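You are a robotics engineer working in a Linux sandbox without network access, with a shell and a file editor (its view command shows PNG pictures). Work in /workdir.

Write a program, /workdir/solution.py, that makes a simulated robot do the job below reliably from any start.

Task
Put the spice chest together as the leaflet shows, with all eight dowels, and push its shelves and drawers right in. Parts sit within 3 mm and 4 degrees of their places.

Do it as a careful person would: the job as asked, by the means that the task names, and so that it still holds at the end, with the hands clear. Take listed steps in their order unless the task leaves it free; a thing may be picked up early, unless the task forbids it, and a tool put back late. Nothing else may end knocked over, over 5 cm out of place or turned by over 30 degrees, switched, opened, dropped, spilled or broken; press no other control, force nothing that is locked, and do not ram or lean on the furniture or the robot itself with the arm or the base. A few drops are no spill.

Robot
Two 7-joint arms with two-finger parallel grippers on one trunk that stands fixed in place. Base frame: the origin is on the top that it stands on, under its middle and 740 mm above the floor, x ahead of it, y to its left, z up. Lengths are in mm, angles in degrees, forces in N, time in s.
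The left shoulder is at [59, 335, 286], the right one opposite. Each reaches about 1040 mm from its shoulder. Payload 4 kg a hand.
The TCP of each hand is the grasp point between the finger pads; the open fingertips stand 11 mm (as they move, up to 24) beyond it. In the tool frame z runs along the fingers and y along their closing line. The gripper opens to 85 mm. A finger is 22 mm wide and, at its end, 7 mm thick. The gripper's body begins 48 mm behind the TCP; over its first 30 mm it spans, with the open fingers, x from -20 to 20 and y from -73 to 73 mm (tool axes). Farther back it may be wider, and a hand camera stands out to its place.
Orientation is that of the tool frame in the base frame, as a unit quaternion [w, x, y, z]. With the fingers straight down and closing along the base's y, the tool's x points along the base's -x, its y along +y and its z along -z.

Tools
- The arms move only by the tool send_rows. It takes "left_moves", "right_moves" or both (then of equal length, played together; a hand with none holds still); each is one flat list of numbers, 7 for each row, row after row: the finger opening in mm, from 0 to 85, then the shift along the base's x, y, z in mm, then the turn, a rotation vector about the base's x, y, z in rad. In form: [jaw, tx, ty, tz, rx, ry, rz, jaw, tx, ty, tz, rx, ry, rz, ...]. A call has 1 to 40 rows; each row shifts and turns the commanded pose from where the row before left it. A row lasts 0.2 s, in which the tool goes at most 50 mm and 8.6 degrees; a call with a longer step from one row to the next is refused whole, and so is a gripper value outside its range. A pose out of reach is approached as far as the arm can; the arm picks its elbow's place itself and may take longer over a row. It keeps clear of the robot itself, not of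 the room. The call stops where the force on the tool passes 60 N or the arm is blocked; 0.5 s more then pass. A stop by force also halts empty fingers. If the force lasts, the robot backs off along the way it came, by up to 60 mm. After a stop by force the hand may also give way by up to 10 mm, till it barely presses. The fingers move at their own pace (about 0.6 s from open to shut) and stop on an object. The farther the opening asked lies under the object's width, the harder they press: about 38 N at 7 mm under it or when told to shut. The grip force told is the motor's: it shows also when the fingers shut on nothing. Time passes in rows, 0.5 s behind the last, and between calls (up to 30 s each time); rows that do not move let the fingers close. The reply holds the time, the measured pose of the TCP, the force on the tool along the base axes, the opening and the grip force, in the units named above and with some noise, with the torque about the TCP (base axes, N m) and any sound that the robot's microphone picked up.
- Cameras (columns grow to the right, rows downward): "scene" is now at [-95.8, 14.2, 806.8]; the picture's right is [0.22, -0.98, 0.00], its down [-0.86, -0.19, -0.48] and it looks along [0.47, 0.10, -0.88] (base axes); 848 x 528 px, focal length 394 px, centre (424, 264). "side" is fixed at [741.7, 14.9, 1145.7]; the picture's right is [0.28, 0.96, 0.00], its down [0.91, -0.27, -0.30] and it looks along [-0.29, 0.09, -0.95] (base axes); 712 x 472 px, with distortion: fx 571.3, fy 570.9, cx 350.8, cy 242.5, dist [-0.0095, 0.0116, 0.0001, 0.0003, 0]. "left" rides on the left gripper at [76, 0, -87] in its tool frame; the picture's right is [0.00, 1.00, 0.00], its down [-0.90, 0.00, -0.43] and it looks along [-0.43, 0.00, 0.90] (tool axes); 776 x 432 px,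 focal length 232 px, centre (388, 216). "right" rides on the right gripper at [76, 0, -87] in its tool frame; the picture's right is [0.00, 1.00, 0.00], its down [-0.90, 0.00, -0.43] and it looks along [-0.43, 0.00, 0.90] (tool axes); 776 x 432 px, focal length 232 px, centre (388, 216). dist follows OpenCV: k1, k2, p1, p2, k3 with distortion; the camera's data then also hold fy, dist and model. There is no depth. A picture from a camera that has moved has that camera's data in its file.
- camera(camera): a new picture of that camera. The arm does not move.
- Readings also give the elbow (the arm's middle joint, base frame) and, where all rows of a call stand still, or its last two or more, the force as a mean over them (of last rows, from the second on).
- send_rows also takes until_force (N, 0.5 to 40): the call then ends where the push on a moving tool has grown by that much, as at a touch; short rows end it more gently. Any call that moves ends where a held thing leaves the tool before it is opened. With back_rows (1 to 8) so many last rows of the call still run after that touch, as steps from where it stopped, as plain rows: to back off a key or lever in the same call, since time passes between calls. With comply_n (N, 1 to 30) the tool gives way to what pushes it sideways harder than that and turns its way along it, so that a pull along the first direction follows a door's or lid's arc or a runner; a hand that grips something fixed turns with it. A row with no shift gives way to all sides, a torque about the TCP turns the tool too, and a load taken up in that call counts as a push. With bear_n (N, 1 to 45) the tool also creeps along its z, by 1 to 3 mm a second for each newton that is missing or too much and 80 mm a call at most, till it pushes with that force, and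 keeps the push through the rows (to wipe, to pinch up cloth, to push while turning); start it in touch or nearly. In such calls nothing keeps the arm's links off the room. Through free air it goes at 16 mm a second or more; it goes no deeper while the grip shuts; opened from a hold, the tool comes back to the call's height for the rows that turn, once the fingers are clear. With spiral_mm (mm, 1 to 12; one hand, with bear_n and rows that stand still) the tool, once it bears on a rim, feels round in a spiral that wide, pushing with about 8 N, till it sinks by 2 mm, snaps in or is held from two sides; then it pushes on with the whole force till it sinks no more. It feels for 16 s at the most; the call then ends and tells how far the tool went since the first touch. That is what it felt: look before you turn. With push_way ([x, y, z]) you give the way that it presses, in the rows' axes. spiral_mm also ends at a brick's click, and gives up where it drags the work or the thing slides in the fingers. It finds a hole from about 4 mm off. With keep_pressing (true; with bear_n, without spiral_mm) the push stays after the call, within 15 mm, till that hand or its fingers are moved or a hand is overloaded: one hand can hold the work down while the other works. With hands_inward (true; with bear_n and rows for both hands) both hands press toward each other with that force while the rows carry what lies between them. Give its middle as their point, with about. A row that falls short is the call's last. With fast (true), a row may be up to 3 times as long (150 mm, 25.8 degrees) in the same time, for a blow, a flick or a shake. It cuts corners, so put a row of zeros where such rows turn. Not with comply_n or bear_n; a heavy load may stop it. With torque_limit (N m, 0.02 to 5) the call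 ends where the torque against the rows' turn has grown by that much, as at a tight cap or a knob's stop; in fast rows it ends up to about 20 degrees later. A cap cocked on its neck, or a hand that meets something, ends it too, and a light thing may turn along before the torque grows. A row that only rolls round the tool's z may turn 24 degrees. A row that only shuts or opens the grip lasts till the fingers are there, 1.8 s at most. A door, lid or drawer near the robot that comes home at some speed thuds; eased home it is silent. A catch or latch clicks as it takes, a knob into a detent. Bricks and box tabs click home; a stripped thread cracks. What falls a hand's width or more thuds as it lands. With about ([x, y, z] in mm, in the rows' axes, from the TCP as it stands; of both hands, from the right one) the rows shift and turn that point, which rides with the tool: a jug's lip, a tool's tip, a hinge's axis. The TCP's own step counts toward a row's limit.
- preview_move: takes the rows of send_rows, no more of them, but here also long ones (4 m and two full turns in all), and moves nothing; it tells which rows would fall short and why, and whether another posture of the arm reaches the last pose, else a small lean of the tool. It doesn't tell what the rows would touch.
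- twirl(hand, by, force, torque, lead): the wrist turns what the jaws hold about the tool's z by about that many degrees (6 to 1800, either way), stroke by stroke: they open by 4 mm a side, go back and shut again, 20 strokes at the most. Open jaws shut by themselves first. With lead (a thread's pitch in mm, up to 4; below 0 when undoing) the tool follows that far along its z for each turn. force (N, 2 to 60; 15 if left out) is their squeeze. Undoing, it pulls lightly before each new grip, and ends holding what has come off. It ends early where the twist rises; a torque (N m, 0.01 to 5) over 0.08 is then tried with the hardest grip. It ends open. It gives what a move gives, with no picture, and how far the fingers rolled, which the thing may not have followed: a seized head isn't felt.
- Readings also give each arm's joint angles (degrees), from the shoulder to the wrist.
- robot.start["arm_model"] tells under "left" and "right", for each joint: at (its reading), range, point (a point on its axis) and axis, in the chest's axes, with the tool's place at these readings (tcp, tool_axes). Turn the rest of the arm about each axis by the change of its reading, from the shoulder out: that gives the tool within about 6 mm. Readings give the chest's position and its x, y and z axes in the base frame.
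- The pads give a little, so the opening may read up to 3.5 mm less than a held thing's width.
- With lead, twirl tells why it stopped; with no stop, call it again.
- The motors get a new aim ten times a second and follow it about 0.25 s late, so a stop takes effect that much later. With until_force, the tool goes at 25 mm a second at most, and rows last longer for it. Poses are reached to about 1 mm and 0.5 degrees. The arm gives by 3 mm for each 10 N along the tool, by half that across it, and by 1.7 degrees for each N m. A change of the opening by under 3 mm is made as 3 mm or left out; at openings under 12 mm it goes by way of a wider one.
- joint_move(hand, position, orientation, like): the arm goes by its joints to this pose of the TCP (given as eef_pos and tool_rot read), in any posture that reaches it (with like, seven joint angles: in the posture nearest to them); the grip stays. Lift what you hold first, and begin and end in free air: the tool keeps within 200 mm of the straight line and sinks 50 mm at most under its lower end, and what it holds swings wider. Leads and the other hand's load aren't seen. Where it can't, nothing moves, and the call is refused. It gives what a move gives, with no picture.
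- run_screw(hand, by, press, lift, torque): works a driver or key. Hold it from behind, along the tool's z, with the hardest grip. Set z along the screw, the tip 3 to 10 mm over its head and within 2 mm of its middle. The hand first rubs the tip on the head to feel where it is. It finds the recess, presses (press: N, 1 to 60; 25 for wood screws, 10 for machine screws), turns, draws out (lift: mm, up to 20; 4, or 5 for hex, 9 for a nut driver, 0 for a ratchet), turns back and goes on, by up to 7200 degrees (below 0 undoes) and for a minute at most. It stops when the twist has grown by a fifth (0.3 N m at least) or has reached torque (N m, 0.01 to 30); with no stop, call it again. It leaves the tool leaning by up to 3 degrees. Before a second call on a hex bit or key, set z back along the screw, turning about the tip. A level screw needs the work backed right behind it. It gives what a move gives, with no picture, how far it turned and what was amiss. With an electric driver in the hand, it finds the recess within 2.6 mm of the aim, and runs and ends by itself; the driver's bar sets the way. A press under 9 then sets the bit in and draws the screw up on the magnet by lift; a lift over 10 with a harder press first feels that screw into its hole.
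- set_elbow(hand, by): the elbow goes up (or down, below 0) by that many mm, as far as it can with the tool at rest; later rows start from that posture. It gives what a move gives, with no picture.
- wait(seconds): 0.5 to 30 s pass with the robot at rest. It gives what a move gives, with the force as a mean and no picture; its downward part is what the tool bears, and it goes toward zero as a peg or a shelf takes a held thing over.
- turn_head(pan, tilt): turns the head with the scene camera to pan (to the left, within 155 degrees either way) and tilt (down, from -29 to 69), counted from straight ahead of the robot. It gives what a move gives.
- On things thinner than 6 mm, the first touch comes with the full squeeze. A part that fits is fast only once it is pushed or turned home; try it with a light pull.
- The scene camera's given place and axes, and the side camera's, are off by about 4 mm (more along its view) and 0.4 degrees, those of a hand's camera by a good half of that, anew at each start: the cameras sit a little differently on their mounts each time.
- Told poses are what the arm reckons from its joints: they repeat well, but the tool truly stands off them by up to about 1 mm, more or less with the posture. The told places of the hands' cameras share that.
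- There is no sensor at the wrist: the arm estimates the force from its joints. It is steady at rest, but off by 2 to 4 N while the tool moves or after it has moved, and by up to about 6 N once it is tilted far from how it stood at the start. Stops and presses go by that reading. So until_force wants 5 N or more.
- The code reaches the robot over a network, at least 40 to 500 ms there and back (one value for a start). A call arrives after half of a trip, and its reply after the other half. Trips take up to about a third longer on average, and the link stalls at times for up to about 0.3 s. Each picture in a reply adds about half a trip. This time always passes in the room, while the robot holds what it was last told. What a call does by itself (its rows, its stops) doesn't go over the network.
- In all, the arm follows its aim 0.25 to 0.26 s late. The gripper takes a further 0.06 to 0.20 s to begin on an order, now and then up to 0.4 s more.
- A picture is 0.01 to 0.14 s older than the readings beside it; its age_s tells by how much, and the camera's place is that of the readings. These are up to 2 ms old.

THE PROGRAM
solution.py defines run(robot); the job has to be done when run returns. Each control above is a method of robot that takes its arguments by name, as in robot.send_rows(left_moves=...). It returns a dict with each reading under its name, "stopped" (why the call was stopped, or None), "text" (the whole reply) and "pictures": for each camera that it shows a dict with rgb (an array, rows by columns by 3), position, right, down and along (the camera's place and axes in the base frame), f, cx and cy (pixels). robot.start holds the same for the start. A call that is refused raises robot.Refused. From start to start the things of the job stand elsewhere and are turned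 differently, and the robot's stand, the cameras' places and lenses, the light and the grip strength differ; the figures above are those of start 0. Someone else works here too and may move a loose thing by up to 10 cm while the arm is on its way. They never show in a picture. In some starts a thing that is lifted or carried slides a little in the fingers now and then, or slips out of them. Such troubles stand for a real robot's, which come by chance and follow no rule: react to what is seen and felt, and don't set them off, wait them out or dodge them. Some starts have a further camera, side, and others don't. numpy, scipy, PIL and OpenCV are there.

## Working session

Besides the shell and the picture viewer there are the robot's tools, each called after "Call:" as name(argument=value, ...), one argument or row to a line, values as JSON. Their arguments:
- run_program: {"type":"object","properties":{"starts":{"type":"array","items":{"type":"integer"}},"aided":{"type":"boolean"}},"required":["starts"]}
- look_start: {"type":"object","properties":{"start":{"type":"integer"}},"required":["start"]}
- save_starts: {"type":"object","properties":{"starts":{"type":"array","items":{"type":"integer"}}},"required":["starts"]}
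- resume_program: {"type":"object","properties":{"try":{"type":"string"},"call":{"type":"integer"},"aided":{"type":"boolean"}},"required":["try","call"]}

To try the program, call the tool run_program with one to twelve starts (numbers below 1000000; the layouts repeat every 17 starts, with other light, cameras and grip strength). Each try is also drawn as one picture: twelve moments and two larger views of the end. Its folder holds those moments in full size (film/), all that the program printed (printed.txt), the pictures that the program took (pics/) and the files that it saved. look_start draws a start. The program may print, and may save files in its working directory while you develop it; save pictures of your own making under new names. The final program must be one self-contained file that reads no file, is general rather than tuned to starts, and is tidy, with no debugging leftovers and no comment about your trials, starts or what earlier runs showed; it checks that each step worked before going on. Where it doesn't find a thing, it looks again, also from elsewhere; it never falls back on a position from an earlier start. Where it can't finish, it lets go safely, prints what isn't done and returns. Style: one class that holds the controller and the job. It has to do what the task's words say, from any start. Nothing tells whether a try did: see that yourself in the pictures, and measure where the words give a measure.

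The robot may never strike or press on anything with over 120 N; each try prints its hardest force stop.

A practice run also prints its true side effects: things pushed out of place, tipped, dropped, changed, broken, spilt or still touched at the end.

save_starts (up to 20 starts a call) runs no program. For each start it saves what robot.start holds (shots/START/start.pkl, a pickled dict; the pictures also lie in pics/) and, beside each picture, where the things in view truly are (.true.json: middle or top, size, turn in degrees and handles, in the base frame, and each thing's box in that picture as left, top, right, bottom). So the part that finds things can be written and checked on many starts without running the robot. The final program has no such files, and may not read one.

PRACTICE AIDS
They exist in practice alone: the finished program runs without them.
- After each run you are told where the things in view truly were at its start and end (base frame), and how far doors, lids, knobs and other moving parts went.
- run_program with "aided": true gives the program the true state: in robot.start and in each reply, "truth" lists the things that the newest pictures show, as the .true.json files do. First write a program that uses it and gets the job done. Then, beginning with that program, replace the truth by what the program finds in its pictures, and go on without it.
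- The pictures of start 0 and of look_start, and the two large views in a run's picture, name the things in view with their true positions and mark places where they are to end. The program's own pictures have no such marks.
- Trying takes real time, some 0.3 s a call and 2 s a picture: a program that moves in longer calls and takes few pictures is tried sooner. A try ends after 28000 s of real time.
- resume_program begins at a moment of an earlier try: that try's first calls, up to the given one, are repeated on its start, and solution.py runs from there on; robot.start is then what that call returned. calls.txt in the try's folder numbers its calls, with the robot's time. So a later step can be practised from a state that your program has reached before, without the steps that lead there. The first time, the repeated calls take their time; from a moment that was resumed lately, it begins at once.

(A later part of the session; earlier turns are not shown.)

View /tmp/m.png

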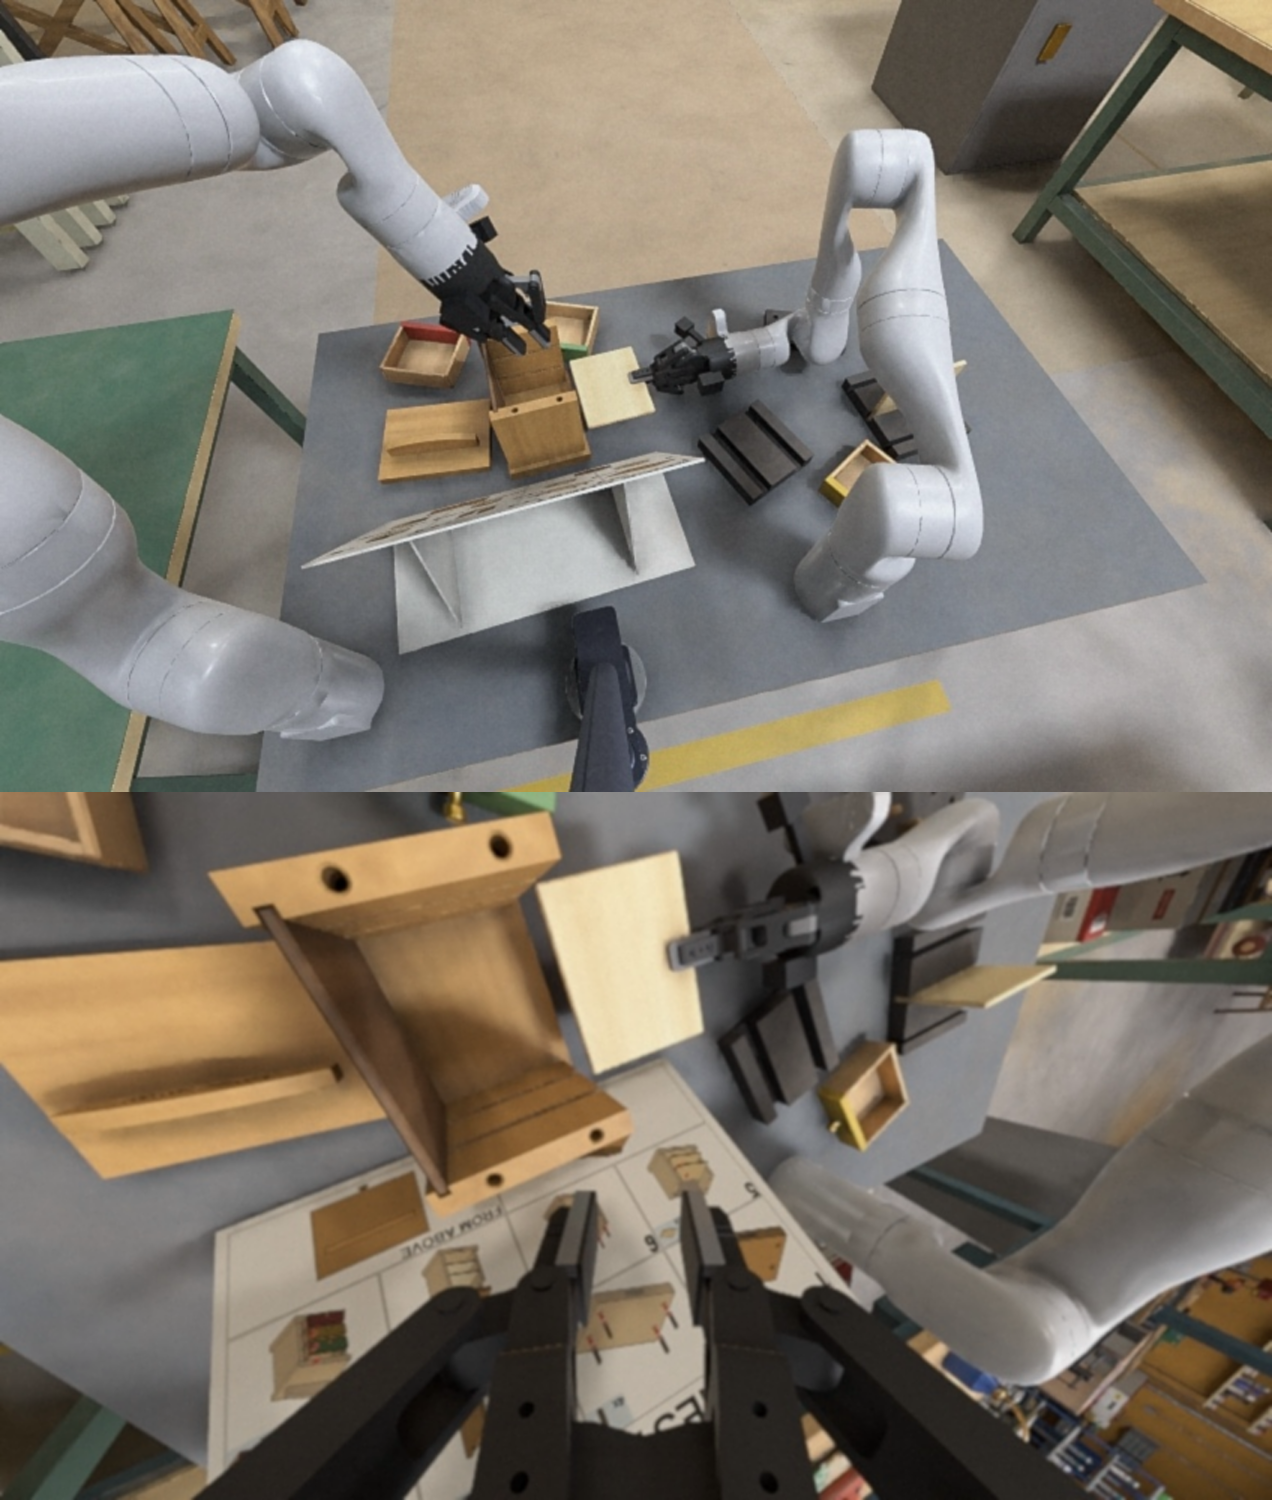

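```bash
cd /workdir && wc -l src/*.py && cat src/30_move.py
```

```text
   173 src/00_head.py
   144 src/10_arm.py
   233 src/20_see.py
   125 src/25_search.py
   270 src/30_move.py
   254 src/40_find.py
   254 src/45_site.py
   138 src/50_handle.py
   207 src/60_job.py
   163 src/70_run.py
  1961 total

    # ------------------------------------------------------------------ planning

    def load(self, name, grip):
        """A held thing as small balls in the tool frame; grip is the tool's pose in its frame."""
        points = [lattice(*(np.linspace(low, high, int((high - low) / 28) + 2) for low, high in box))
                  for box in np.reshape(BOXES[self.kind(name)], (-1, 3, 2))]
        points = carry(inverse(grip), np.concatenate(points))
        return np.c_[points, np.zeros(len(points))]

    def gap(self, balls, skip=(), table=True):
        """For each set of balls, the least distance to the table and the things; the pads need less of it."""
        flat = balls.reshape(-1, 4).astype(np.float32)
        least = np.minimum(flat[:, 2] - flat[:, 3], 60) if table else np.full(len(flat), 60, np.float32)
        for pose, half in self.solids([name for name in self.where if name not in skip]):
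            extent = np.abs(pose[:3, :3]) @ half + 60
            near = np.flatnonzero(flat[:, 2] - flat[:, 3] < pose[2, 3] + extent[2])
            near = near[(np.abs(flat[near, :2] - pose[:2, 3]) < extent[:2] + flat[near, 3:]).all(1)]
            beyond = np.abs((flat[near, :3] - pose[:3, 3]) @ pose[:3, :3]) - half
            distance = np.linalg.norm(np.maximum(beyond, 0), axis=1) + np.minimum(beyond.max(1), 0)
            least[near] = np.minimum(least[near], distance - flat[near, 3])
        least[flat[:, 3] == PAD] *= 4
        return least.reshape(balls.shape[:-1]).min(-1)

    def room(self, hand, postures, jaw, skip=(), load=None, other=None):
        """The free room round the arm, and round what it carries, in each posture."""
        extra = self.hand_balls(jaw) if load is None else np.r_[self.hand_balls(jaw), load]
        balls = self.balls(hand, postures, extra)
        least = self.gap(balls, skip)
        mate = HANDS[hand == 'left']
        other = self.body(mate) if other is None else other
        outer = balls[:, 12:] if load is not None else balls[:, 12:][:, balls[0, 12:, 3] > 20]
        for own, rest in ((balls[:, balls[0, :, 3] > 20], other[other[:, 3] > 20]), (outer, self.column(hand))):
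            for ball in rest:
                least = np.minimum(least, (np.linalg.norm(own[..., :3] - ball[:3], axis=2) - own[..., 3]).min(1)
                                   - ball[3] - 15)
        return least

    def margin(self, hand, postures):
        limits = self.arms[hand]['range']
        return np.minimum(postures - limits[:, 0], limits[:, 1] - postures).min(-1)

    def rate(self, hand, routes, jaw, skip=(), start=None, other=None):
        """The cost of the best way to run each route of tool poses, and the posture to enter it in."""
        routes = np.array(routes)
        ways = lattice(range(len(routes)), (0, 20, -20, 40, -40, 65, -65), (1, -1))
        which = ways[:, 0].astype(int)
        posture, miss = self.postures(hand, routes[which, -1], ways[:, 1], ways[:, 2])
        path = [posture]
        for k in range(routes.shape[1] - 2, -1, -1):
            posture, off = self.follow(hand, posture, routes[which, k])
            path.insert(0, posture)
            miss = np.maximum(miss, off)
        path = np.stack(path, 1)
        margin = self.margin(hand, path).min(1)
        start = np.broadcast_to(self.joints(hand) if start is None else start, (len(routes), 7))[which]
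        cost = (np.abs(path[:, 0] - start).max(1) / 30 + np.abs(ways[:, 1]) / 12 + np.maximum(15 - margin, 0) / 2
                + 3 * (ways[:, 2] < 0) + 3 * (path[:, 0, 5] * start[:, 5] < 0)
                + np.maximum(40 - path[..., 3].min(1), 0) / 3 + np.maximum(25 - np.abs(path[..., 5]).min(1), 0) / 5)
        cost[(miss > 0.5) | (margin < 4) | (path[..., 3].min(1) < 14)] = np.inf
        alive = np.flatnonzero(np.isfinite(cost))
        if len(alive):
            if other is None:
                mate = HANDS[hand == 'left']
                other = np.r_[self.column(mate), self.balls(mate, self.rest(mate)[None], self.hand_balls(85))[0]]
            room = self.room(hand, path[alive].reshape(-1, 7), jaw, skip, other=other)
            room = room.reshape(len(alive), -1).min(1)
            cost[alive] += np.where(room < 0, np.inf, np.maximum(14 - room, 0) ** 2 / 8)
        best = cost.reshape(len(routes), -1).argmin(1) + np.arange(len(routes)) * (len(ways) // len(routes))
        return cost[best], path[best, 0]

    def perch(self, hand, bearing, radius, tilt=0):
        """A posture high over the table, with the camera on the far side."""
        pose = (shift(*self.arms[hand]['shoulder'][:2]) @ turn('z', bearing) @ shift(radius, 0, 380)
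                @ turn('y', -tilt) @ turn('z', 180) @ DOWN)
        return self.postures(hand, pose[None], np.zeros(1), np.ones(1))[0][0]

    def rest(self, hand):
        return self.perch(hand, 15 if hand == 'left' else -15, 320)

    def exits(self, hand, posture, skip, load):
        """The postures, 40 mm apart, on the best straight way up and out from one, and the room in each."""
        pose = self.chain(hand, posture[None])[0][0]
        inward = unit((self.arms[hand]['shoulder'] - pose[:3, 3]) * (1, 1, 0))
        options = []
        for rank, aside in enumerate((0 * inward, 0.5 * inward, -pose[:3, 2], -0.5 * inward, 1.5 * inward)):
            step, stack = 40 * unit(aside - SINK), [posture]
            while len(stack) < 9:
                (ahead,), (miss,) = self.follow(hand, stack[-1][None], (shift(*step * len(stack)) @ pose)[None])
                if miss > 0.5 or self.margin(hand, ahead) < 4 or ahead[3] < 18:
                    break
                stack.append(ahead)
            room = self.room(hand, np.array(stack), self.jaw[hand], skip, load)
            count = np.argmax(np.r_[room, -99] < min(room[0], 10) - 3)
            options.append((min(room[:count].max(), 50) + min(count, 6) * step[2] / 8 - 4 * rank, stack[:count], room))
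            if options[-1][0] > 75:
                break
        return max(options, key=lambda option: option[0])[1:]

    def way(self, hand, goal):
        """The postures of a free way to a goal; the tool goes straight to the first and from the last."""
        skip, load = (), None
        if self.held[hand]:
            skip = self.riders(self.held[hand][0])
            load = np.concatenate([self.load(each, inverse(self.where[each]) @ self.tool(hand)) for each in skip])
        (outs, out_room), (ins, in_room) = (self.exits(hand, each, skip, load) for each in (self.joints(hand), goal))
        options = []
        for (up, first), (down, last) in itertools.product(enumerate(outs), enumerate(ins)):
            middle, needed = (first + last) / 2, np.clip(min(out_room[up], in_room[down]) - 2, 12, 25)
            arch = np.array([0, -1, 0, 0, 0, 0.5 * np.sign(middle[5]), 0])
            detours = [[], [middle + 20 * arch], [middle + 40 * arch]]
            if up == len(outs) - 1 and down == len(ins) - 1:
                detours += [[middle + 25 * arch + each] for each in self.chance.normal(0, 30, (150, 7))]
            for detour in detours:
                stops = [first, *detour, last]
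                effort = (np.abs(np.diff(stops, axis=0)).max(1).sum() / 20 + (up + down) / 5
                          + 0.6 * (bool(up) + bool(down)) + sum(np.abs(each - middle).sum() for each in detour) / 8)
                options.append((effort, needed, stops))
        fallback = 0, None
        for _, needed, stops in sorted(options, key=lambda option: option[0]):
            path = np.concatenate([np.linspace(a, b, int(np.abs(b - a).max() / 3) + 4)
                                   for a, b in itertools.pairwise(stops)])
            if (self.margin(hand, path).min() < min(3, self.margin(hand, stops[0]))
                    or path[:, 3].min() < min(18, *path[[0, -1], 3])):
                continue
            room = self.room(hand, path, self.jaw[hand], skip, load).min()
            if room >= needed:
                return stops
            if room > fallback[0] + 1:
                fallback = room, stops
        if fallback[1] is None:
            raise Unfinished(f'the {hand} arm finds no free way')
        self.say('   tight way', fallback[0])
        return fallback[1]

    # ------------------------------------------------------------------ moving

    def riders(self, name):
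        """The things that move with this one."""
        return [each for each, group in self.group.items() if group == self.group[name]]

    def put(self, name, pose):
        """Notes a thing's new pose, and that of all that moves with it."""
        motion = pose @ inverse(self.where[name])
        for each in self.riders(name):
            self.where[each] = motion @ self.where[each]

    def call(self, control, **arguments):
        """Works a control and keeps track of what is held; tells whether it ran to its end."""
        self.state = getattr(self.robot, control)(**arguments)
        for hand in filter(self.held.get, HANDS):
            name, grip = self.held[hand]
            self.put(name, self.tool(hand) @ inverse(grip))
            if self.state[hand + '_opening'] < self.width(name, grip) - 4:
                self.held[hand] = None
                self.astray.add(name)
                raise Unfinished(f'the {name} has slipped out of the fingers')
        return not self.state['stopped'] and 'out of reach' not in self.state['text']

    def go(self, hand, *goals, jaw=None, step=45, pause=0, **options):
        """Takes the tool straight from pose to pose; tells whether nothing stopped it."""
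        if jaw is not None:
            self.jaw[hand] = float(jaw)
        moves = [np.zeros(6)]
        for start, goal in itertools.pairwise((self.aim[hand], *goals, *goals[-1:] * pause)):
            move = change(start, goal)
            count = int(np.ceil(max(np.linalg.norm(move[:3]) / step, np.linalg.norm(move[3:]) / 8, 0.5)))
            moves += [move / count] * count
        # Rows are read to 0.1 mm; rounding their sums keeps the errors of many short rows from adding up.
        sums = np.cumsum(moves, axis=0)
        rows = np.diff(np.c_[sums[:, :3].round(1), np.radians(sums[:, 3:]).round(4)], axis=0)
        rows = np.insert(rows, 0, self.jaw[hand], axis=1)
        for first in range(0, len(rows), 40):
            if not self.call('send_rows', **{hand + '_moves': rows[first:first + 40].ravel().tolist()}, **options):
                self.aim[hand] = self.tool(hand)
                return False
        self.aim[hand] = goals[-1]
        return True

    def glide(self, hand, *goals, **options):
        """A move through free air, which has to arrive."""
        if not self.go(hand, *goals, **options):
            raise Unfinished(f'the {hand} hand was stopped: {self.state["stopped"] or "out of reach"}')

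    def grip(self, hand, jaw):
        self.go(hand, self.aim[hand], jaw=jaw)
        return self.state[hand + '_opening']

    def swing(self, hand, goal):
        """Takes the arm to a posture along a straight line in its joints."""
        start = self.joints(hand)
        path = self.chain(hand, np.linspace(start, goal, 9))[0]
        places = path[:, :3, 3]
        direct = (np.linalg.norm(places - np.linspace(places[0], places[-1], 9), axis=1).max() < 130
                  and places[:, 2].min() > places[[0, -1], 2].min() - 30)
        x, y, z, w = Rotation.from_matrix(path[-1, :3, :3]).as_quat().tolist()
        try:
            arrived = direct and self.call('joint_move', hand=hand, position=places[-1].tolist(),
                                           orientation=[w, x, y, z], like=goal.tolist())
        except self.robot.Refused:
            self.say('REFUSED', start, goal)
            if np.abs(goal - start).max() < 30:
                return self.glide(hand, *path[1:])
            direct = False
        if not direct:
            self.swing(hand, (start + goal) / 2)
            return self.swing(hand, goal)
        self.aim[hand] = path[-1] if arrived else self.tool(hand)
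        if not arrived:
            raise Unfinished(f'the {hand} arm was stopped: {self.state["stopped"]}')

    def move(self, hand, goal):
        """Takes the arm to a posture, round everything known."""
        pose = self.chain(hand, goal[None])[0][0]
        if self.apart(self.tool(hand), pose) > 4:
            stops = self.way(hand, goal)
            if np.any(stops[0] != self.joints(hand)):
                self.glide(hand, self.chain(hand, stops[0][None])[0][0])
            for stop in stops[1:]:
                self.swing(hand, stop)
            if np.any(stops[-1] != goal):
                self.glide(hand, pose)

    def travel(self, hand, goal):
        """The same, with the other arm out of the way."""
        mate, self.watcher = HANDS[hand == 'left'], None
        self.move(mate, self.rest(mate))
        self.move(hand, goal)

    def settle(self, hand, goal, within=0.4, tries=4):
        """Brings the tool to a pose as closely as it will go, across its own axis above all."""
        wanted = goal
        for attempt in range(tries):
            self.glide(hand, wanted, step=25)
            miss = change(self.tool(hand), goal)
            across = np.linalg.norm(miss[:3] @ goal[:3, :2])
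            if across < within + 0.05 * attempt and abs(miss[:3] @ goal[:3, 2]) < 1 and np.abs(miss[3:]).max() < 0.3:
                break
            wanted = changed(wanted, miss * 0.6)
        return changed(wanted, miss * 0.5) @ inverse(goal)

    def give(self, hand, direction):
        """How the tool's aim runs ahead of it for each newton that it pushes with."""
        motion = self.jacobian(*self.chain(hand, self.joints(hand)[None]))[0]
        twist = motion.T @ (motion[:, :3] @ direction / STIFFNESS)
        return np.r_[1000 * twist[:3] + SAG * direction, np.degrees(twist[3:])]

    def press(self, hand, start, direction, touch, depth, limit, trim=np.eye(4)):
        """Pushes along a straight line from start, allowing for the arm's give, so that no side load builds up.

        It expects to meet resistance after touch mm, and ends at depth or at limit newtons.
        Returns how far the tool went; the push is taken off again.
        """
        give = self.give(hand, direction)
        spring = give[:3] @ direction
        skew = give / spring - np.r_[direction, 0, 0, 0]
        idle = self.force(hand) @ direction
        sent, lag, stiff, gone = touch, 0, 0.5, 0
        while True:
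            step = np.clip((limit - lag / spring) * spring + 0.5, 1.5, 3.5)
            sent += step
            goal = changed(trim @ start, np.r_[direction * sent, 0, 0, 0] + skew * (lag + stiff * step))
            free = self.go(hand, goal, step=6)
            gone = (self.tool(hand) - start)[:3, 3] @ direction
            stiff = np.clip((sent - gone - lag) / step, 0, 1)
            lag = max(sent - gone, 0)
            if not free or gone >= depth or idle - self.force(hand) @ direction >= limit or lag > 1.6 * limit * spring:
                break
        self.go(hand, shift(*direction * gone) @ trim @ start, step=8)
        return gone
```

```bash
cd /workdir && cat src/40_find.py
```

```text
    # ------------------------------------------------------------------ finding things

    def cluster(self, names):
        """These things' poses in a level frame under their middle, and that frame."""
        frame = shift(*np.mean([pose[:2, 3] for pose, _ in self.solids(names)], 0))
        return {name: inverse(frame) @ self.where[name] for name in names}, frame

    def grounded(self, name):
        """The same for a thing and all that moves with it, with the lowest of them put flat on the table."""
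        members, frame = self.cluster(self.riders(name))
        lowest = min(corners[:, 2].min() for corners in self.corners(members))
        return {each: shift(z=-lowest) @ place for each, place in members.items()}, frame

    def sight(self, name, views, still=0.0):
        """Finds a standing thing, and all that moves with it, near where it was; tells how well it is borne out.

        That is 0 where too little of it is in sight. What is known of its place is kept if it seems to have moved
        by less than still.
        """
        members, frame = self.grounded(name)
        pose, quality, count = self.match(members, frame, views, (5, 5, 1, 0, 0, 3), SHOVES)
        self.say('   sight', name, views[0]['source'], '%.2f %d' % (quality, count), change(frame, pose)[[0, 1, 2, 5]])
        if count < (40 if quality < 0.9 else 25):
            return 0.0
        if quality >= LIKELY and self.apart(frame, pose) >= still:
            self.put(name, pose @ members[name])
        return quality

    @staticmethod
    def apart(first, second):
        """By about how much the corners of a part differ between two poses."""
        return np.linalg.norm(change(first, second) * (1, 1, 1, 1.5, 1.5, 1.5))

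    def refine(self, name, views, leeway, steps=np.zeros((1, 6))):
        """Fits one part by itself, in its own axes, as it may sit a little differently among the others."""
        pose, quality, _ = self.match({name: shift()}, self.where[name], views, leeway, steps, 0.85)
        self.say('   refine', name, '%.2f %d' % (quality, _), change(shift(), inverse(self.where[name]) @ pose))
        if quality >= LIKELY:
            self.where[name] = pose
        return quality

    def track(self, hand):
        """Finds the chest in new pictures from a hand and from afar, and makes them agree; returns them."""
        own, others = self.snap(hand), [self.snap('scene')]
        if self.watcher:
            others.append(dict(self.snap(self.watcher), source='watcher'))
        if self.sight('plinth', [own]) < SURE:
            afar = self.sight('plinth', others, 1.5)
            near = self.sight('plinth', [own])
            if 0 < max(afar, near) < LIKELY:
                self.astray.add('plinth')
                raise Unfinished('the chest is not where it was')
            if near < LIKELY:
                return [own, *others]
        for view in others:
            self.register(view, self.riders('plinth'))
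        return [own, *others]

    def register(self, view, names, leeway=(2, 2, 2, 0.1, 0.1, 0.1)):
        """Corrects a camera's seat so that its picture shows these things where they are known to be."""
        before = self.mount[view['source']]
        members = {name: self.where[name] for name in names}
        _, quality, count = self.fit(members, shift(), [view], np.zeros(6), (5, 3, 2, 2), leeway)
        self.say('   register', view['source'], '%.2f %d' % (quality, count), self.mount[view['source']] - before)
        if quality < LIKELY or count < 60:
            self.mount[view['source']] = before

    def watch(self, hand, end):
        """Has the other hand look at the chest and the held part from the side, until the part is at end."""
        mate, name = HANDS[hand == 'left'], self.held[hand][0]
        middle = carry(self.where[name], np.reshape(BOXES[self.kind(name)][0], (3, 2)).mean(1))
        stations = lattice(range(0, 360, 20), (25, 40, 55), (0, 90, 180, 270), (330, 400, 480))
        poses = np.array([shift(*middle) @ turn('z', bearing) @ turn('y', tilt) @ self.above((0, 0, 0), roll, away, 0)
                          for bearing, tilt, roll, away in stations])
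        arm, eyes = self.body(hand), self.spread(poses, CAMERA[None])

        def clearance(point, skip):
            lines = point + (eyes - point) * np.linspace(0.15, 1, 12)[:, None]
            return np.minimum(self.gap(np.concatenate([lines, np.ones_like(lines[..., :1])], 2), skip),
                              (np.linalg.norm(lines[:, :, None] - arm[:, :3], axis=3) - arm[:, 3]).min((1, 2)))

        free = np.minimum(clearance(middle, [name]),
                          clearance(carry(self.where['plinth'], (0, 0, 100)), [name, *self.riders('plinth')]) + 5)
        facing = np.abs(unit(eyes[:, 0] - middle) @ self.tool(hand)[:3, 1])
        keep = np.flatnonzero((free > 20) & (facing > 0.45))
        if len(keep):
            swept = np.r_[arm, arm + (*(end - self.where[name])[:3, 3], 0)] + (0, 0, 0, 30)
            cost, postures = self.rate(mate, poses[keep, None], self.jaw[mate], other=swept)
            cost += 15 * (1 - facing[keep]) + stations[keep, 3] / 40 + np.maximum(50 - free[keep], 0) / 6
            self.say('watch', mate, '%.1f' % cost.min(), stations[keep[cost.argmin()]], facing[keep[cost.argmin()]])
            if cost.min() < 40:
                self.move(mate, postures[cost.argmin()])
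                self.watcher, self.mount['watcher'] = mate, self.mount[mate]
                self.register(dict(self.snap(mate), source='watcher'), self.riders('plinth'))

    def look_over(self):
        """Pictures of the whole table from both hands."""
        views = []
        for hand, stations in (('left', ((-45, 280, 0), (-50, 520, 10), (-20, 520, 10), (10, 520, 10))),
                               ('right', ((-15, 320, 0), (-10, 520, 10), (25, 520, 10), (60, 520, 10), (55, 280, 0)))):
            for station in () if self.held[hand] else stations:
                self.travel(hand, self.perch(hand, *station))
                views.append(self.snap(hand))
        return views

    def hover(self, point):
        """Pictures of a place from above, two from a free hand and one from the head."""
        views = [self.snap('scene')]
        for yaws in (range(0, 180, 30), range(180, 360, 30)):
            options = []
            for hand in (hand for hand in HANDS if not self.held[hand]):
                stations = lattice(yaws, (260, 330, 400), (25, -80))
                cost, postures = self.rate(hand, [[self.above((*point[:2], 0), *each)] for each in stations], 85)
                cost += stations[:, 1] / 25 - stations[:, 2] / 40
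                options.append((cost.min(), hand, postures[cost.argmin()]))
            cost, hand, posture = min(options, key=lambda option: option[0])
            if np.isfinite(cost):
                self.travel(hand, posture)
                self.grip(hand, 85)
                views.insert(0, self.snap(hand))
        return views

    def candidates(self, members, views, *area):
        """Poses that explain the pictures for things that stand together, each with its merit."""
        fits = [(score, *self.fit(members, pose, views)) for pose, score in self.search(members, views, *area)]
        self.say('   seek', list(members)[:1], np.round([fit[0] + fit[2] for fit in fits], 2))
        return [(score + quality, pose) for score, pose, quality, count in fits if count >= 12]

    def seek(self, members, views, *area):
        """The best of these where nothing else stands."""
        others = self.chart([np.concatenate(self.corners([name])) for name in self.where if name not in members])
        return max((each for each in self.candidates(members, views, *area) if others(each[1][:3, 3]) > 0),
                   key=lambda each: each[0], default=(0.0, None))

    def survey(self):
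        """Looks over the table and finds everything."""
        for hand in HANDS:
            self.glide(hand, shift(z=max(380 - self.tool(hand)[2, 3], 0)) @ self.aim[hand], jaw=85)
        self.where, self.group = dict(FIXED), {}
        views = self.look_over()
        for group, members in GROUPS.items():
            merit, pose = self.seek(members, views)
            if merit < 0.9:
                merit, pose = self.seek(members, [*views, self.snap('scene')])
            if merit < 0.9:
                raise Unfinished(f'the {group} was not found')
            for name, place in members.items():
                self.where[name], self.group[name] = pose @ place, group
        self.table = np.concatenate(self.footprints(self.group))
        middle = np.mean([self.where[group][:3, 3] for group in GROUPS], 0)
        x, y, z = (middle - self.robot.start['pictures']['scene']['position']).tolist()
        self.call('turn_head', pan=math.degrees(math.atan2(y, x)), tilt=math.degrees(math.atan2(-z, math.hypot(x, y))))
        self.register(self.snap('scene'), self.group, (4, 4, 6, 0.4, 0.4, 0.4))

    def review(self):
        """Notes what a picture from the head shows to have been moved on the table."""
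        groups = [group for group in GROUPS
                  if self.group.get(group) == group and not self.holder(group) and group not in self.astray]
        views = [self.snap('scene')] if groups else []
        for group in groups:
            members, frame = self.grounded(group)
            _, quality, count = self.fit(members, frame, views, (5, 5, 0, 0, 0, 3), (3, 2))
            if count >= 60 and quality < (0.55 if group == 'stand' else 0.75) and all(self.pattern(members)):
                merit, pose = self.seek(members, views, frame[:2, 3], (125, 125))
                self.say('   review', group, '%.2f %d' % (quality, count), 'merit %.2f' % merit)
                if (merit >= 1 and self.apart(frame, pose) > 15
                        and self.fit(members, pose, views, spans=(2,))[1] > max(quality + 0.15, 0.8)):
                    self.say('   MOVED', group, change(frame, pose))
                    self.astray.add(group)

    def fallen(self, name, views, *area):
        """Looks for a dowel that lies on the table or on something low; returns the merit and its pose."""
        found = [(0.0, None)]
        for level in LEVELS:
            lying = shift(z=level) @ LYING
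            found += [(merit, pose @ lying) for merit, pose in self.candidates({name: lying}, views, *area)
                      if abs(self.gap(np.array([[*carry(pose @ lying, (0, 0, 17.5)), 4]]), [name])) < 2]
        return max(found, key=lambda each: each[0])

    def back_in(self, name, views):
        """Tells whether a part has fallen back into the rack or the block that it came from, and notes it."""
        holder, seat = self.origin[name]
        self.sight(holder, views)
        self.where[name] = self.where[holder] @ seat
        if self.kind(name) == 'dowel':
            found = (self.refine(name, views, (3, 3, 1, 2, 2, 2)) >= SURE
                     and self.tone(views[0], carry(self.where[name], [(0, 0, 35)]))[0] > -0.1)
        else:
            found = self.refine(name, views, (3, 3, 1, 2, 2, 2), SHOVES[SHOVES[:, 5] == 0]) >= SURE
        if found:
            self.group[name] = holder
        return found

    def find_again(self, name):
        """Finds a thing that has been moved or has slipped out of the fingers."""
        last = self.where[name][:3, 3]
        if name not in GROUPS:
            self.where[name] = self.where[self.origin[name][0]] @ self.origin[name][1]
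        elif self.group[name] == name:
            self.put(name, shift(*last[:2]) @ turn('z', heading(self.where[name])))
        for area in ((last[:2], (170, 170)), ()):
            views = self.hover(last) if area else [*self.look_over(), self.snap('scene')]
            if self.sight(name, views) >= SURE if name in GROUPS else self.back_in(name, views):
                return
            if name in GROUPS:
                members = self.grounded(name)[0]
                merit, pose = self.seek(members, views, *area)
                if merit >= 1:
                    return self.put(name, pose @ members[name])
            elif self.kind(name) == 'dowel':
                merit, pose = self.fallen(name, views, *area)
                if merit >= 1.2:
                    return self.put(name, pose)
        raise Unfinished(f'the {name} cannot be found where a hand could take it')

    @staticmethod
    def above(point, yaw, height, lead=25):
        """The tool's pose, fingers down, that has the camera so high over a point and lead mm past it."""
        return shift(*point) @ turn('z', yaw) @ DOWN @ shift(lead - CAMERA[0], 0, -CAMERA[2] - height)

    def calibrate(self, hand):
        """Finds how the hand's camera sits, from pictures of one thing taken with the wrist turned about."""
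        plans = []
        for name in ('plinth', 'top', 'block', *DRAWERS):
            point = carry(self.where[name], (0, 0, 25))
            x, y, _ = point - self.arms[hand]['shoulder']
            stations = []
            for roll, height, aside in ((90, 290, 0), (90, 180, 0), (180, 200, 70), (180, 200, -70),
                                        (270, 180, 0), (270, 290, 0)):
                poses = [self.above(point, np.degrees(np.arctan2(y, x)) + roll, height + rise, 10) @ shift(y=aside)
                         for rise in (0, 40, 80, 120)]
                cost, postures = self.rate(hand, [[pose] for pose in poses], 85)
                if np.isfinite(cost).any():
                    stations.append(postures[np.argmin(cost + 3 * np.arange(4))])
            plans.append((name, stations))
            if len(stations) == 6:
                break
        name, stations = max(plans, key=lambda plan: len(plan[1]))
        views = []
        for posture in stations:
            self.travel(hand, posture)
            views.append(self.snap(hand))
        members, frame = self.grounded(name)
        seen = [self.match(members, frame, [view], (9, 9, 0, 0, 0, 5), SHOVES, LIKELY)[0] for view in views]
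        frame = changed(frame, np.mean([change(frame, pose) for pose in seen], 0))
        pose, quality, _ = self.fit(members, frame, views, (9, 9, 0, 0, 0, 5), (9, 5, 3, 2, 2),
                                    mount=(1.5, 1.5, 2.5, 0.2, 0.2, 0.2))
        self.say('cal', hand, name, len(views), '%.2f' % quality, self.mount[hand])
        if quality < (0.85 if name == 'plinth' else SURE):
            self.mount[hand] = np.zeros(6)
            self.astray.add(name)
            raise Unfinished(f'the {hand} camera does not show the {name} as it should')
        self.put(name, pose @ members[name])
```

```bash
cd /workdir && cat src/60_job.py src/70_run.py
```

```text
    # ------------------------------------------------------------------ fitting parts

    def lead_in(self, name, offset):
        """A sliding part's pose in the chest when its leading edge is at that offset from its opening."""
        sliding = SLIDING[self.kind(name)]
        lift = shift(z=1.2 * (self.kind(name) == 'drawer'))
        return lift @ PLACES[name] @ sliding['lead'] @ shift(z=-sliding['way']) @ offset @ inverse(sliding['lead'])

    def path(self, name, chest=None):
        """The poses that a part passes on its last way in."""
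        kind = self.kind(name)
        if kind in SLIDING:
            poses = [self.lead_in(name, shift(z=depth)) for depth in (-16, 10, SLIDING[kind]['held'])]
        elif kind == 'top':
            poses = [shift(0, y, z) @ PLACES[name] for y, z in ((-115, 40), (0, 25), (0, 0))]
        else:
            poses = [shift(z=z) @ PLACES[name] for z in (45, 24, 0)]
        return [(self.where['plinth'] if chest is None else chest) @ pose for pose in poses]

    def descent(self, host, hole):
        """The poses that a dowel passes on its way into a hole of a part."""
        return [self.where[host] @ shift(*hole) @ shift(z=z) for z in (35, 3, -10)]

    def offset(self, name):
        """How far a part is from its place, along and about the chest's axes."""
        return change(shift(), inverse(self.where['plinth'] @ PLACES[name]) @ self.where[name])

    def miss(self, name):
        """Ends a step because a part is not in the chest after all, so that it is looked for."""
        self.group[name] = name
        self.astray.add(name)
        raise Unfinished(f'the {name} is missing from its place')

    def align(self, hand, place):
        """Looks at the held part and the chest, and brings the part to a pose in the chest; returns the trim."""
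        self.check_grip(hand, self.track(hand))
        return self.settle(hand, self.where['plinth'] @ place @ self.held[hand][1])

    def splay(self, views):
        """By how much the pictures show the sides' tops farther apart than they should be."""
        tops = [carry(self.match({name: shift()}, self.where[name], views, (0.5, 0.3, 0.3, 0, 3, 0.7), LEANS)[0],
                      (0, -30, 148)) for name in SIDES]
        return np.linalg.norm(tops[0] - tops[1]) - 140

    def slide_in(self, hand):
        """Feeds the held part into its opening, corner by corner, and slides it on."""
        name = self.held[hand][0]
        sliding = SLIDING[self.kind(name)]
        half, wall = sliding['half'], sliding['wall']
        lead = self.where[name] @ sliding['lead']
        first = np.sign(lead[:3, 0] @ (carry(self.tool(hand), CAMERA) - lead[:3, 3])) or 1

        def place(x, depth, lean, y=0.0):
            return self.lead_in(name, shift(first * x, y, depth) @ turn('y', -first * lean) @ shift(-first * half))

        for attempt, aside in enumerate((0, -1.5, 1.5, 0)):
            self.align(hand, place(wall - 2, -6, 4))
            trim = self.align(hand, place(wall - 2, -3, 4))
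            waves = aside + 1.8 * np.sin(np.arange(25) * np.pi / 3)
            poses = [place(wall - 2, depth, 4, y) for depth, y in zip(np.linspace(-1.5, 4, 25), waves)]
            poses += [place(wall - 1, 4.5, 3.5, aside), place(wall + 0.5, 4.5, 3, aside)]
            poses += [place(wall + 0.5, 4.5, lean, y) for lean, y in zip(np.linspace(2.6, 0, 25), waves)]
            poses += [place(half, depth, 0, aside) for depth in (6, 8, 10, 12)]
            trim = trim @ self.where['plinth']
            self.go(hand, *[trim @ pose @ self.held[hand][1] for pose in poses])
            views = self.track(hand)
            self.check_grip(hand, views)
            wedged = name not in DRAWERS and self.splay(views) > 1.3 + attempt / 2
            mouth = self.where['plinth'] @ place(half, 0, 0) @ sliding['lead']
            depths = carry(inverse(mouth) @ self.where[name] @ sliding['lead'], [(-half, 0, 0), (half, 0, 0)])[:, 2]
            lag = (self.aim[hand] - self.tool(hand))[:3, 3] @ mouth[:3, 2]
            self.say('   corners', depths, 'lag %.1f splay %.1f' % (lag, self.splay(views)), change(mouth, self.where[name] @ sliding['lead']), self.force(hand))
            entered = self.aim[hand]
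            if depths.min() > 7 and lag < 3 and not wedged and self.go(
                    hand, shift(*mouth[:3, 2] * (sliding['held'] - depths.mean())) @ entered, step=12, until_force=15):
                self.say('   slid', change(self.aim[hand], self.tool(hand)), self.force(hand))
                return
            self.glide(hand, shift(*-20 * mouth[:3, 2]) @ entered, step=10)
        raise Unfinished(f'the {name} does not go into its opening')

    def pushes(self, name):
        """Poses of the shut fingers against a part's front, in its frame."""
        poses, aside = [], 28 * ('top' in self.fitted)          # beside the drawers' knobs
        for pitch, yaw, roll in lattice((22, 35, 48), (0, 30, -30, 55, -55), (0, 90, -90)):
            pose = turn('z', yaw) @ turn('x', -90 - pitch) @ turn('z', roll - 90)
            ends = carry(pose, lattice((-11, 11), (-7, 7), (tip(0),)))
            touch = ends[ends[:, 1] > ends[:, 1].max() - 0.5].mean(0)
            spot = (aside if yaw >= 0 else -aside, -54, 4 if name in SHELVES else 24)
            poses.append(shift(*(spot - touch)) @ pose)
        return poses

    def choose_push(self, name, out):
        """The cost, hand, pose on the part and first posture that best push it in from so far out."""
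        pushes, options = self.pushes(name), []
        home = self.where['plinth'] @ PLACES[name]
        for hand in HANDS:
            cost, postures = self.rate(hand, [[home @ shift(y=-y) @ push for y in (out + 25, out / 2, 0)]
                                              for push in pushes], 0, [name])
            cost += [4 * (1 - push[1, 2]) for push in pushes]
            options.append((cost.min(), hand, pushes[cost.argmin()], postures[cost.argmin()]))
        return min(options, key=lambda option: option[0])

    def push_home(self, name):
        """Pushes a shelf or a drawer right in with the shut fingers."""
        cost, hand, push, posture = self.choose_push(name, max(-self.offset(name)[1], 66))
        self.say('push', name, hand, 'cost %.1f' % cost, push[:3, 2], push[:3, 0])
        if not np.isfinite(cost):
            raise Unfinished(f'neither hand can push the {name} in')
        self.travel(hand, posture)
        self.grip(hand, 0)
        out, _ = self.protrusion(name, self.track(hand))
        for beyond in (2, 3, 4.5, 6):
            home = self.where['plinth'] @ PLACES[name]
            self.go(hand, home @ shift(y=-out - 6) @ push, step=20)
            self.go(hand, *[home @ shift(y=y) @ push for y in (-8, -3, beyond)], step=8, pause=1)
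            self.say('   pushed', change(self.aim[hand], self.tool(hand)), self.force(hand))
            reached, self.where[name] = self.tool(hand), home
            for back in (45, 90):
                self.glide(hand, home @ shift(y=-back) @ push)
                seen, quality = self.protrusion(name, self.track(hand))
                if quality >= 0.6:
                    break
            else:
                self.miss(name)
            felt = (push - inverse(self.where['plinth'] @ PLACES[name]) @ reached)[1, 3]
            self.say('   out seen %.1f felt %.1f' % (seen, felt))
            if felt < 1.5 and seen < SLIDING[self.kind(name)]['doubt']:
                return
            out = max(seen, felt)
        raise Unfinished(f'the {name} does not go right in')

    def protrusion(self, name, views):
        """How far the pictures show a shelf or a drawer standing out of the chest, and how well they bear it out."""
        quality = self.refine(name, views, (1, 4, 0.5, 1, 0.5, 1), RUNS)
        return -self.offset(name)[1], quality

    def set_down(self, hand, pins):
        """Presses the held side or top down onto dowels that stand out so far."""
        name = self.held[hand][0]
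        self.align(hand, shift(z=pins + 12) @ PLACES[name])
        for x, y in ((0, 0), (0, 1.5), (0, -1.5), (1.5, 0), (-1.5, 0)):
            hover = shift(x, y, pins + 4) @ PLACES[name]
            trim = self.align(hand, hover)
            start = self.where['plinth'] @ hover @ self.held[hand][1]
            self.press(hand, start, SINK, 3, pins + 8, 19, trim)
            self.check_grip(hand, self.track(hand))
            self.say('   seat', self.offset(name))
            if self.offset(name)[2] < pins - 6 and np.abs(self.offset(name)[3:]).max() < 3:
                return
            self.glide(hand, shift(z=3) @ start)
        raise Unfinished(f'the {name} does not go onto its dowels')

    def press_down(self, name, place):
        """Presses on a part with the shut fingers until it is at its place in the chest."""
        def touch(yaw):
            crown = carry(self.where['plinth'] @ place, CROWNS[self.kind(name)])
            return shift(*crown) @ turn('z', yaw) @ DOWN @ shift(z=-tip(0))

        out = (self.where[name] - self.where['plinth'] @ place)[2, 3]
        hand = min(HANDS, key=lambda hand: np.linalg.norm((self.tool(hand) - touch(0))[:3, 3]))
        yaw = heading(self.tool(hand)) + 180
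        if self.apart(self.tool(hand), shift(z=out + 25) @ touch(yaw)) > 15:
            yaws, options = np.arange(0, 360, 30), []
            for hand in HANDS:
                routes = [[shift(z=z) @ touch(yaw) for z in (out + 25, 0)] for yaw in yaws]
                cost, postures = self.rate(hand, routes, 0, [name])
                options.append((cost.min(), hand, yaws[cost.argmin()], postures[cost.argmin()]))
            cost, hand, yaw, posture = min(options, key=lambda option: option[0])
            if not np.isfinite(cost):
                raise Unfinished(f'neither hand can press on the {name}')
            self.travel(hand, posture)
            self.track(hand)
        self.grip(hand, 0)
        for limit in (38, 46, 52):
            start = shift(z=out + 5) @ touch(yaw)
            out += 5 - self.press(hand, start, SINK, 3, out + 11, limit, self.settle(hand, start, 1, 2))
            self.say('   stands out', out)
            if out < 1.2:
                break
        self.where[name] = self.where['plinth'] @ shift(z=max(out, 0)) @ place
        self.glide(hand, shift(z=out + 25) @ touch(yaw))
        if out < -4:
            self.miss(name)
        if out > 2:
            raise Unfinished(f'the {name} does not go right down')

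    def plug(self, hand, host, hole):
        """Starts the held dowel in a hole of a part of the chest, and lets go of it."""
        name = self.held[hand][0]
        for aside in (0, 2, -2):
            views = self.track(hand)
            if host != 'plinth':
                self.refine(host, views[:1], (0.3, 0.5, 0.3, 0.2, 0.5, 0.3))
            mouth = self.where[host] @ shift(*hole)
            spot = mouth[:3, 3] - 3 * SINK + aside * np.cross(SINK, self.tool(hand)[:3, 1])
            start = shift(*spot) @ turn('z', heading(self.where[name])) @ self.held[hand][1]
            trim = self.settle(hand, start)
            depth = self.press(hand, start, SINK, 4, 10, 16, trim) - 3
            if depth < 2.5:
                depth = self.press(hand, start, SINK, depth + 4, 10, 21, trim) - 3
            self.say('   depth', depth)
            if depth >= 2.5:
                self.where[name] = mouth @ shift(z=-depth)
                return self.release(hand, 'plinth', 32)
            self.glide(hand, shift(z=3) @ start)
        raise Unfinished(f'the {name} does not go into its hole')

    # ------------------------------------------------------------------ the job

    def either_end(self, name, path, grips):
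        """Tells whether a hand can take a lying dowel along a path, with one end or the other first."""
        for _ in range(2):
            if np.isfinite(self.choose(name, path, grips)[0]):
                return True
            self.where[name] = self.where[name] @ shift(z=35) @ turn('y', 180)
        return False

    def stock(self):
        """The dowels that stand in the block, from the outermost on the table inward."""
        outside = self.chart([self.table])
        return sorted((name for name in self.riders('block') if name != 'block'),
                      key=lambda name: -outside(self.where[name][:3, 3]))

    def take_dowel(self, path):
        """Takes a dowel, one that has fallen over as soon as a hand can get at it; returns the hand."""
        grips = HANDLING['dowel']['lying']
        for name in [name for name, group in self.group.items() if self.kind(name) == 'dowel' and group == name]:
            if self.holder(name) or self.either_end(name, path, grips) or self.fetch(name, path, grips):
                return self.take(name, path, grips)
        if not self.stock():
            raise Unfinished('no dowel is left that a hand can get at')
        return self.take(self.stock()[0], path)

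    def peg(self, host, hole):
        """Sets a dowel into a hole and presses it home."""
        mouth = self.where[host] @ shift(*hole)
        name = next((name for name in self.riders('plinth') if self.kind(name) == 'dowel'
                     and np.linalg.norm((self.where[name] - mouth)[:3, 3]) < 30), None)
        if not name:
            path = self.descent(host, hole)
            hand = self.take_dowel(path)
            name = self.held[hand][0]
            self.bring(hand, path)
            self.plug(hand, host, hole)
        home = self.where[host] @ shift(*hole) @ shift(z=-DEPTHS[self.kind(host)])
        self.press_down(name, inverse(self.where['plinth']) @ home)

    def prepare(self, name):
        """Where a part would be hard to take to its place, moves it to a better spot, or another out of the way."""
        def hardship():
            return self.choose(name, self.path(name))[0]

        def fetched():
            return name in GROUPS and self.fetch(name, self.path(name), HANDLING[self.kind(name)]['grips'])

        cost = hardship()
        if cost > (20 if name in GROUPS else 30) and not fetched():
            self.clear_away(hardship, cost, name)

    def mount_part(self, name):
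        """Takes a side, the back, a shelf, the top or a drawer to its place."""
        kind = self.kind(name)
        if self.group[name] != 'plinth':
            if not self.holder(name):
                self.prepare(name)
            hand = self.take(name, self.path(name))
            self.bring(hand, self.path(name))
            if kind != 'top':
                self.watch(hand, self.path(name)[-1])
            self.mark(name + ' brought')
            if kind in SLIDING:
                self.slide_in(hand)
            else:
                self.set_down(hand, 35 - DEPTHS['plinth' if kind == 'side' else 'side'])
                for dowel in self.riders('plinth'):
                    if self.kind(dowel) == 'dowel' and (kind == 'top' or np.linalg.norm(
                            (self.where[dowel] - self.where[name])[:2, 3]) < 50):
                        del self.where[dowel], self.group[dowel]
            self.release(hand, 'plinth')
            if kind == 'back':
                self.refine(name, self.track(hand), (0.5, 0.5, 4, 0, 0.5, 0), RISES)
        self.say('   offset', self.offset(name))
        if kind in ('shelf', 'drawer'):
            self.push_home(name)
        elif self.offset(name)[2] > 1.5 or kind == 'top':
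            self.press_down(name, PLACES[name])
        self.where[name] = self.where['plinth'] @ PLACES[name]
        self.fitted.add(name)
        self.show(kind, 'plinth')

    def mount_drawer(self):
        """Puts in the drawer that is easiest to get at."""
        rest = [name for name in DRAWERS if name not in self.fitted]
        begun = [name for name in rest if self.holder(name) or self.group[name] == 'plinth']
        self.mount_part(min(begun or rest, key=lambda name: self.choose(name, self.path(name))[0]))

    def inspect(self):
        """Looks at the chest's front once more and pushes in again what has come out."""
        cost, hand, _, posture = self.choose_push(DRAWERS[1], 66)
        if not np.isfinite(cost):
            raise Unfinished('neither hand can look at the front of the chest')
        self.travel(hand, posture)
        views = self.track(hand)
        for name in [name for name in (*DRAWERS, *SHELVES) if self.protrusion(name, views)[0] > 2]:
            self.mount_part(name)

    def steps(self):
        """The job in the leaflet's order: for each step what it is called, its method and its arguments."""
        def dowels(host):
            return [(f'dowel {k} of the {host}', self.peg, host, hole)
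                    for k, hole in enumerate(HOLES[self.kind(host)], 1)]

        def parts(*names):
            return [(f'the {name}', self.mount_part, name) for name in names]

        return [('finding the parts', self.survey),
                *[(f'checking the {hand} camera', self.calibrate, hand) for hand in HANDS],
                *dowels('plinth'), ('making room before the plinth', self.position),
                *parts(*SIDES, 'back', *SHELVES),
                *dowels('side left'), *dowels('side right'), *parts('top'),
                *[(f'the {count} drawer', self.mount_drawer) for count in ('first', 'second', 'third')],
                ('checking the shelves and the drawers', self.inspect)]

    def persist(self, step, *arguments, tries=8):
        """Does a step; after a mishap it finds out how things stand and tries again."""
        for left in range(tries - 1, -1, -1):
            try:
                self.review()
                for name in sorted(self.astray, key=lambda name: (name not in GROUPS, name)):
                    self.find_again(name)
                    self.astray.remove(name)
                return step(*arguments)
            except (Unfinished, self.robot.Refused) as mishap:
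                self.say('MISHAP', mishap)
                self.mark(f'mishap {self.n}')
                self.aim = {hand: self.tool(hand) for hand in HANDS}
                if not left:
                    raise Unfinished(str(mishap)) from mishap

    def withdraw(self):
        """Puts down what is still held and takes both hands clear."""
        for hand in filter(self.held.get, HANDS):
            try:
                self.put_back(hand)
            except (Unfinished, self.robot.Refused):
                if self.held[hand]:
                    self.go(hand, shift(z=-self.tool(hand)[2, 3]) @ self.aim[hand], step=10, until_force=8)
                    self.held[hand] = None
                    self.grip(hand, 50)
        for hand in HANDS:
            try:
                self.travel(hand, self.rest(hand))
            except (Unfinished, self.robot.Refused):
                self.go(hand, self.tool(hand) @ shift(z=-60), step=15, until_force=10)

    def run(self):
        steps = self.steps()
        try:
            while steps:
                self.persist(*steps[0][1:])
                steps.pop(0)
            print('The spice chest is put together.')
        except Unfinished as mishap:
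            print(f'Stopped: {mishap}. Not done: {", ".join(step[0] for step in steps)}.')
        self.withdraw()


def run(robot):
    SpiceChest(robot).run()
```

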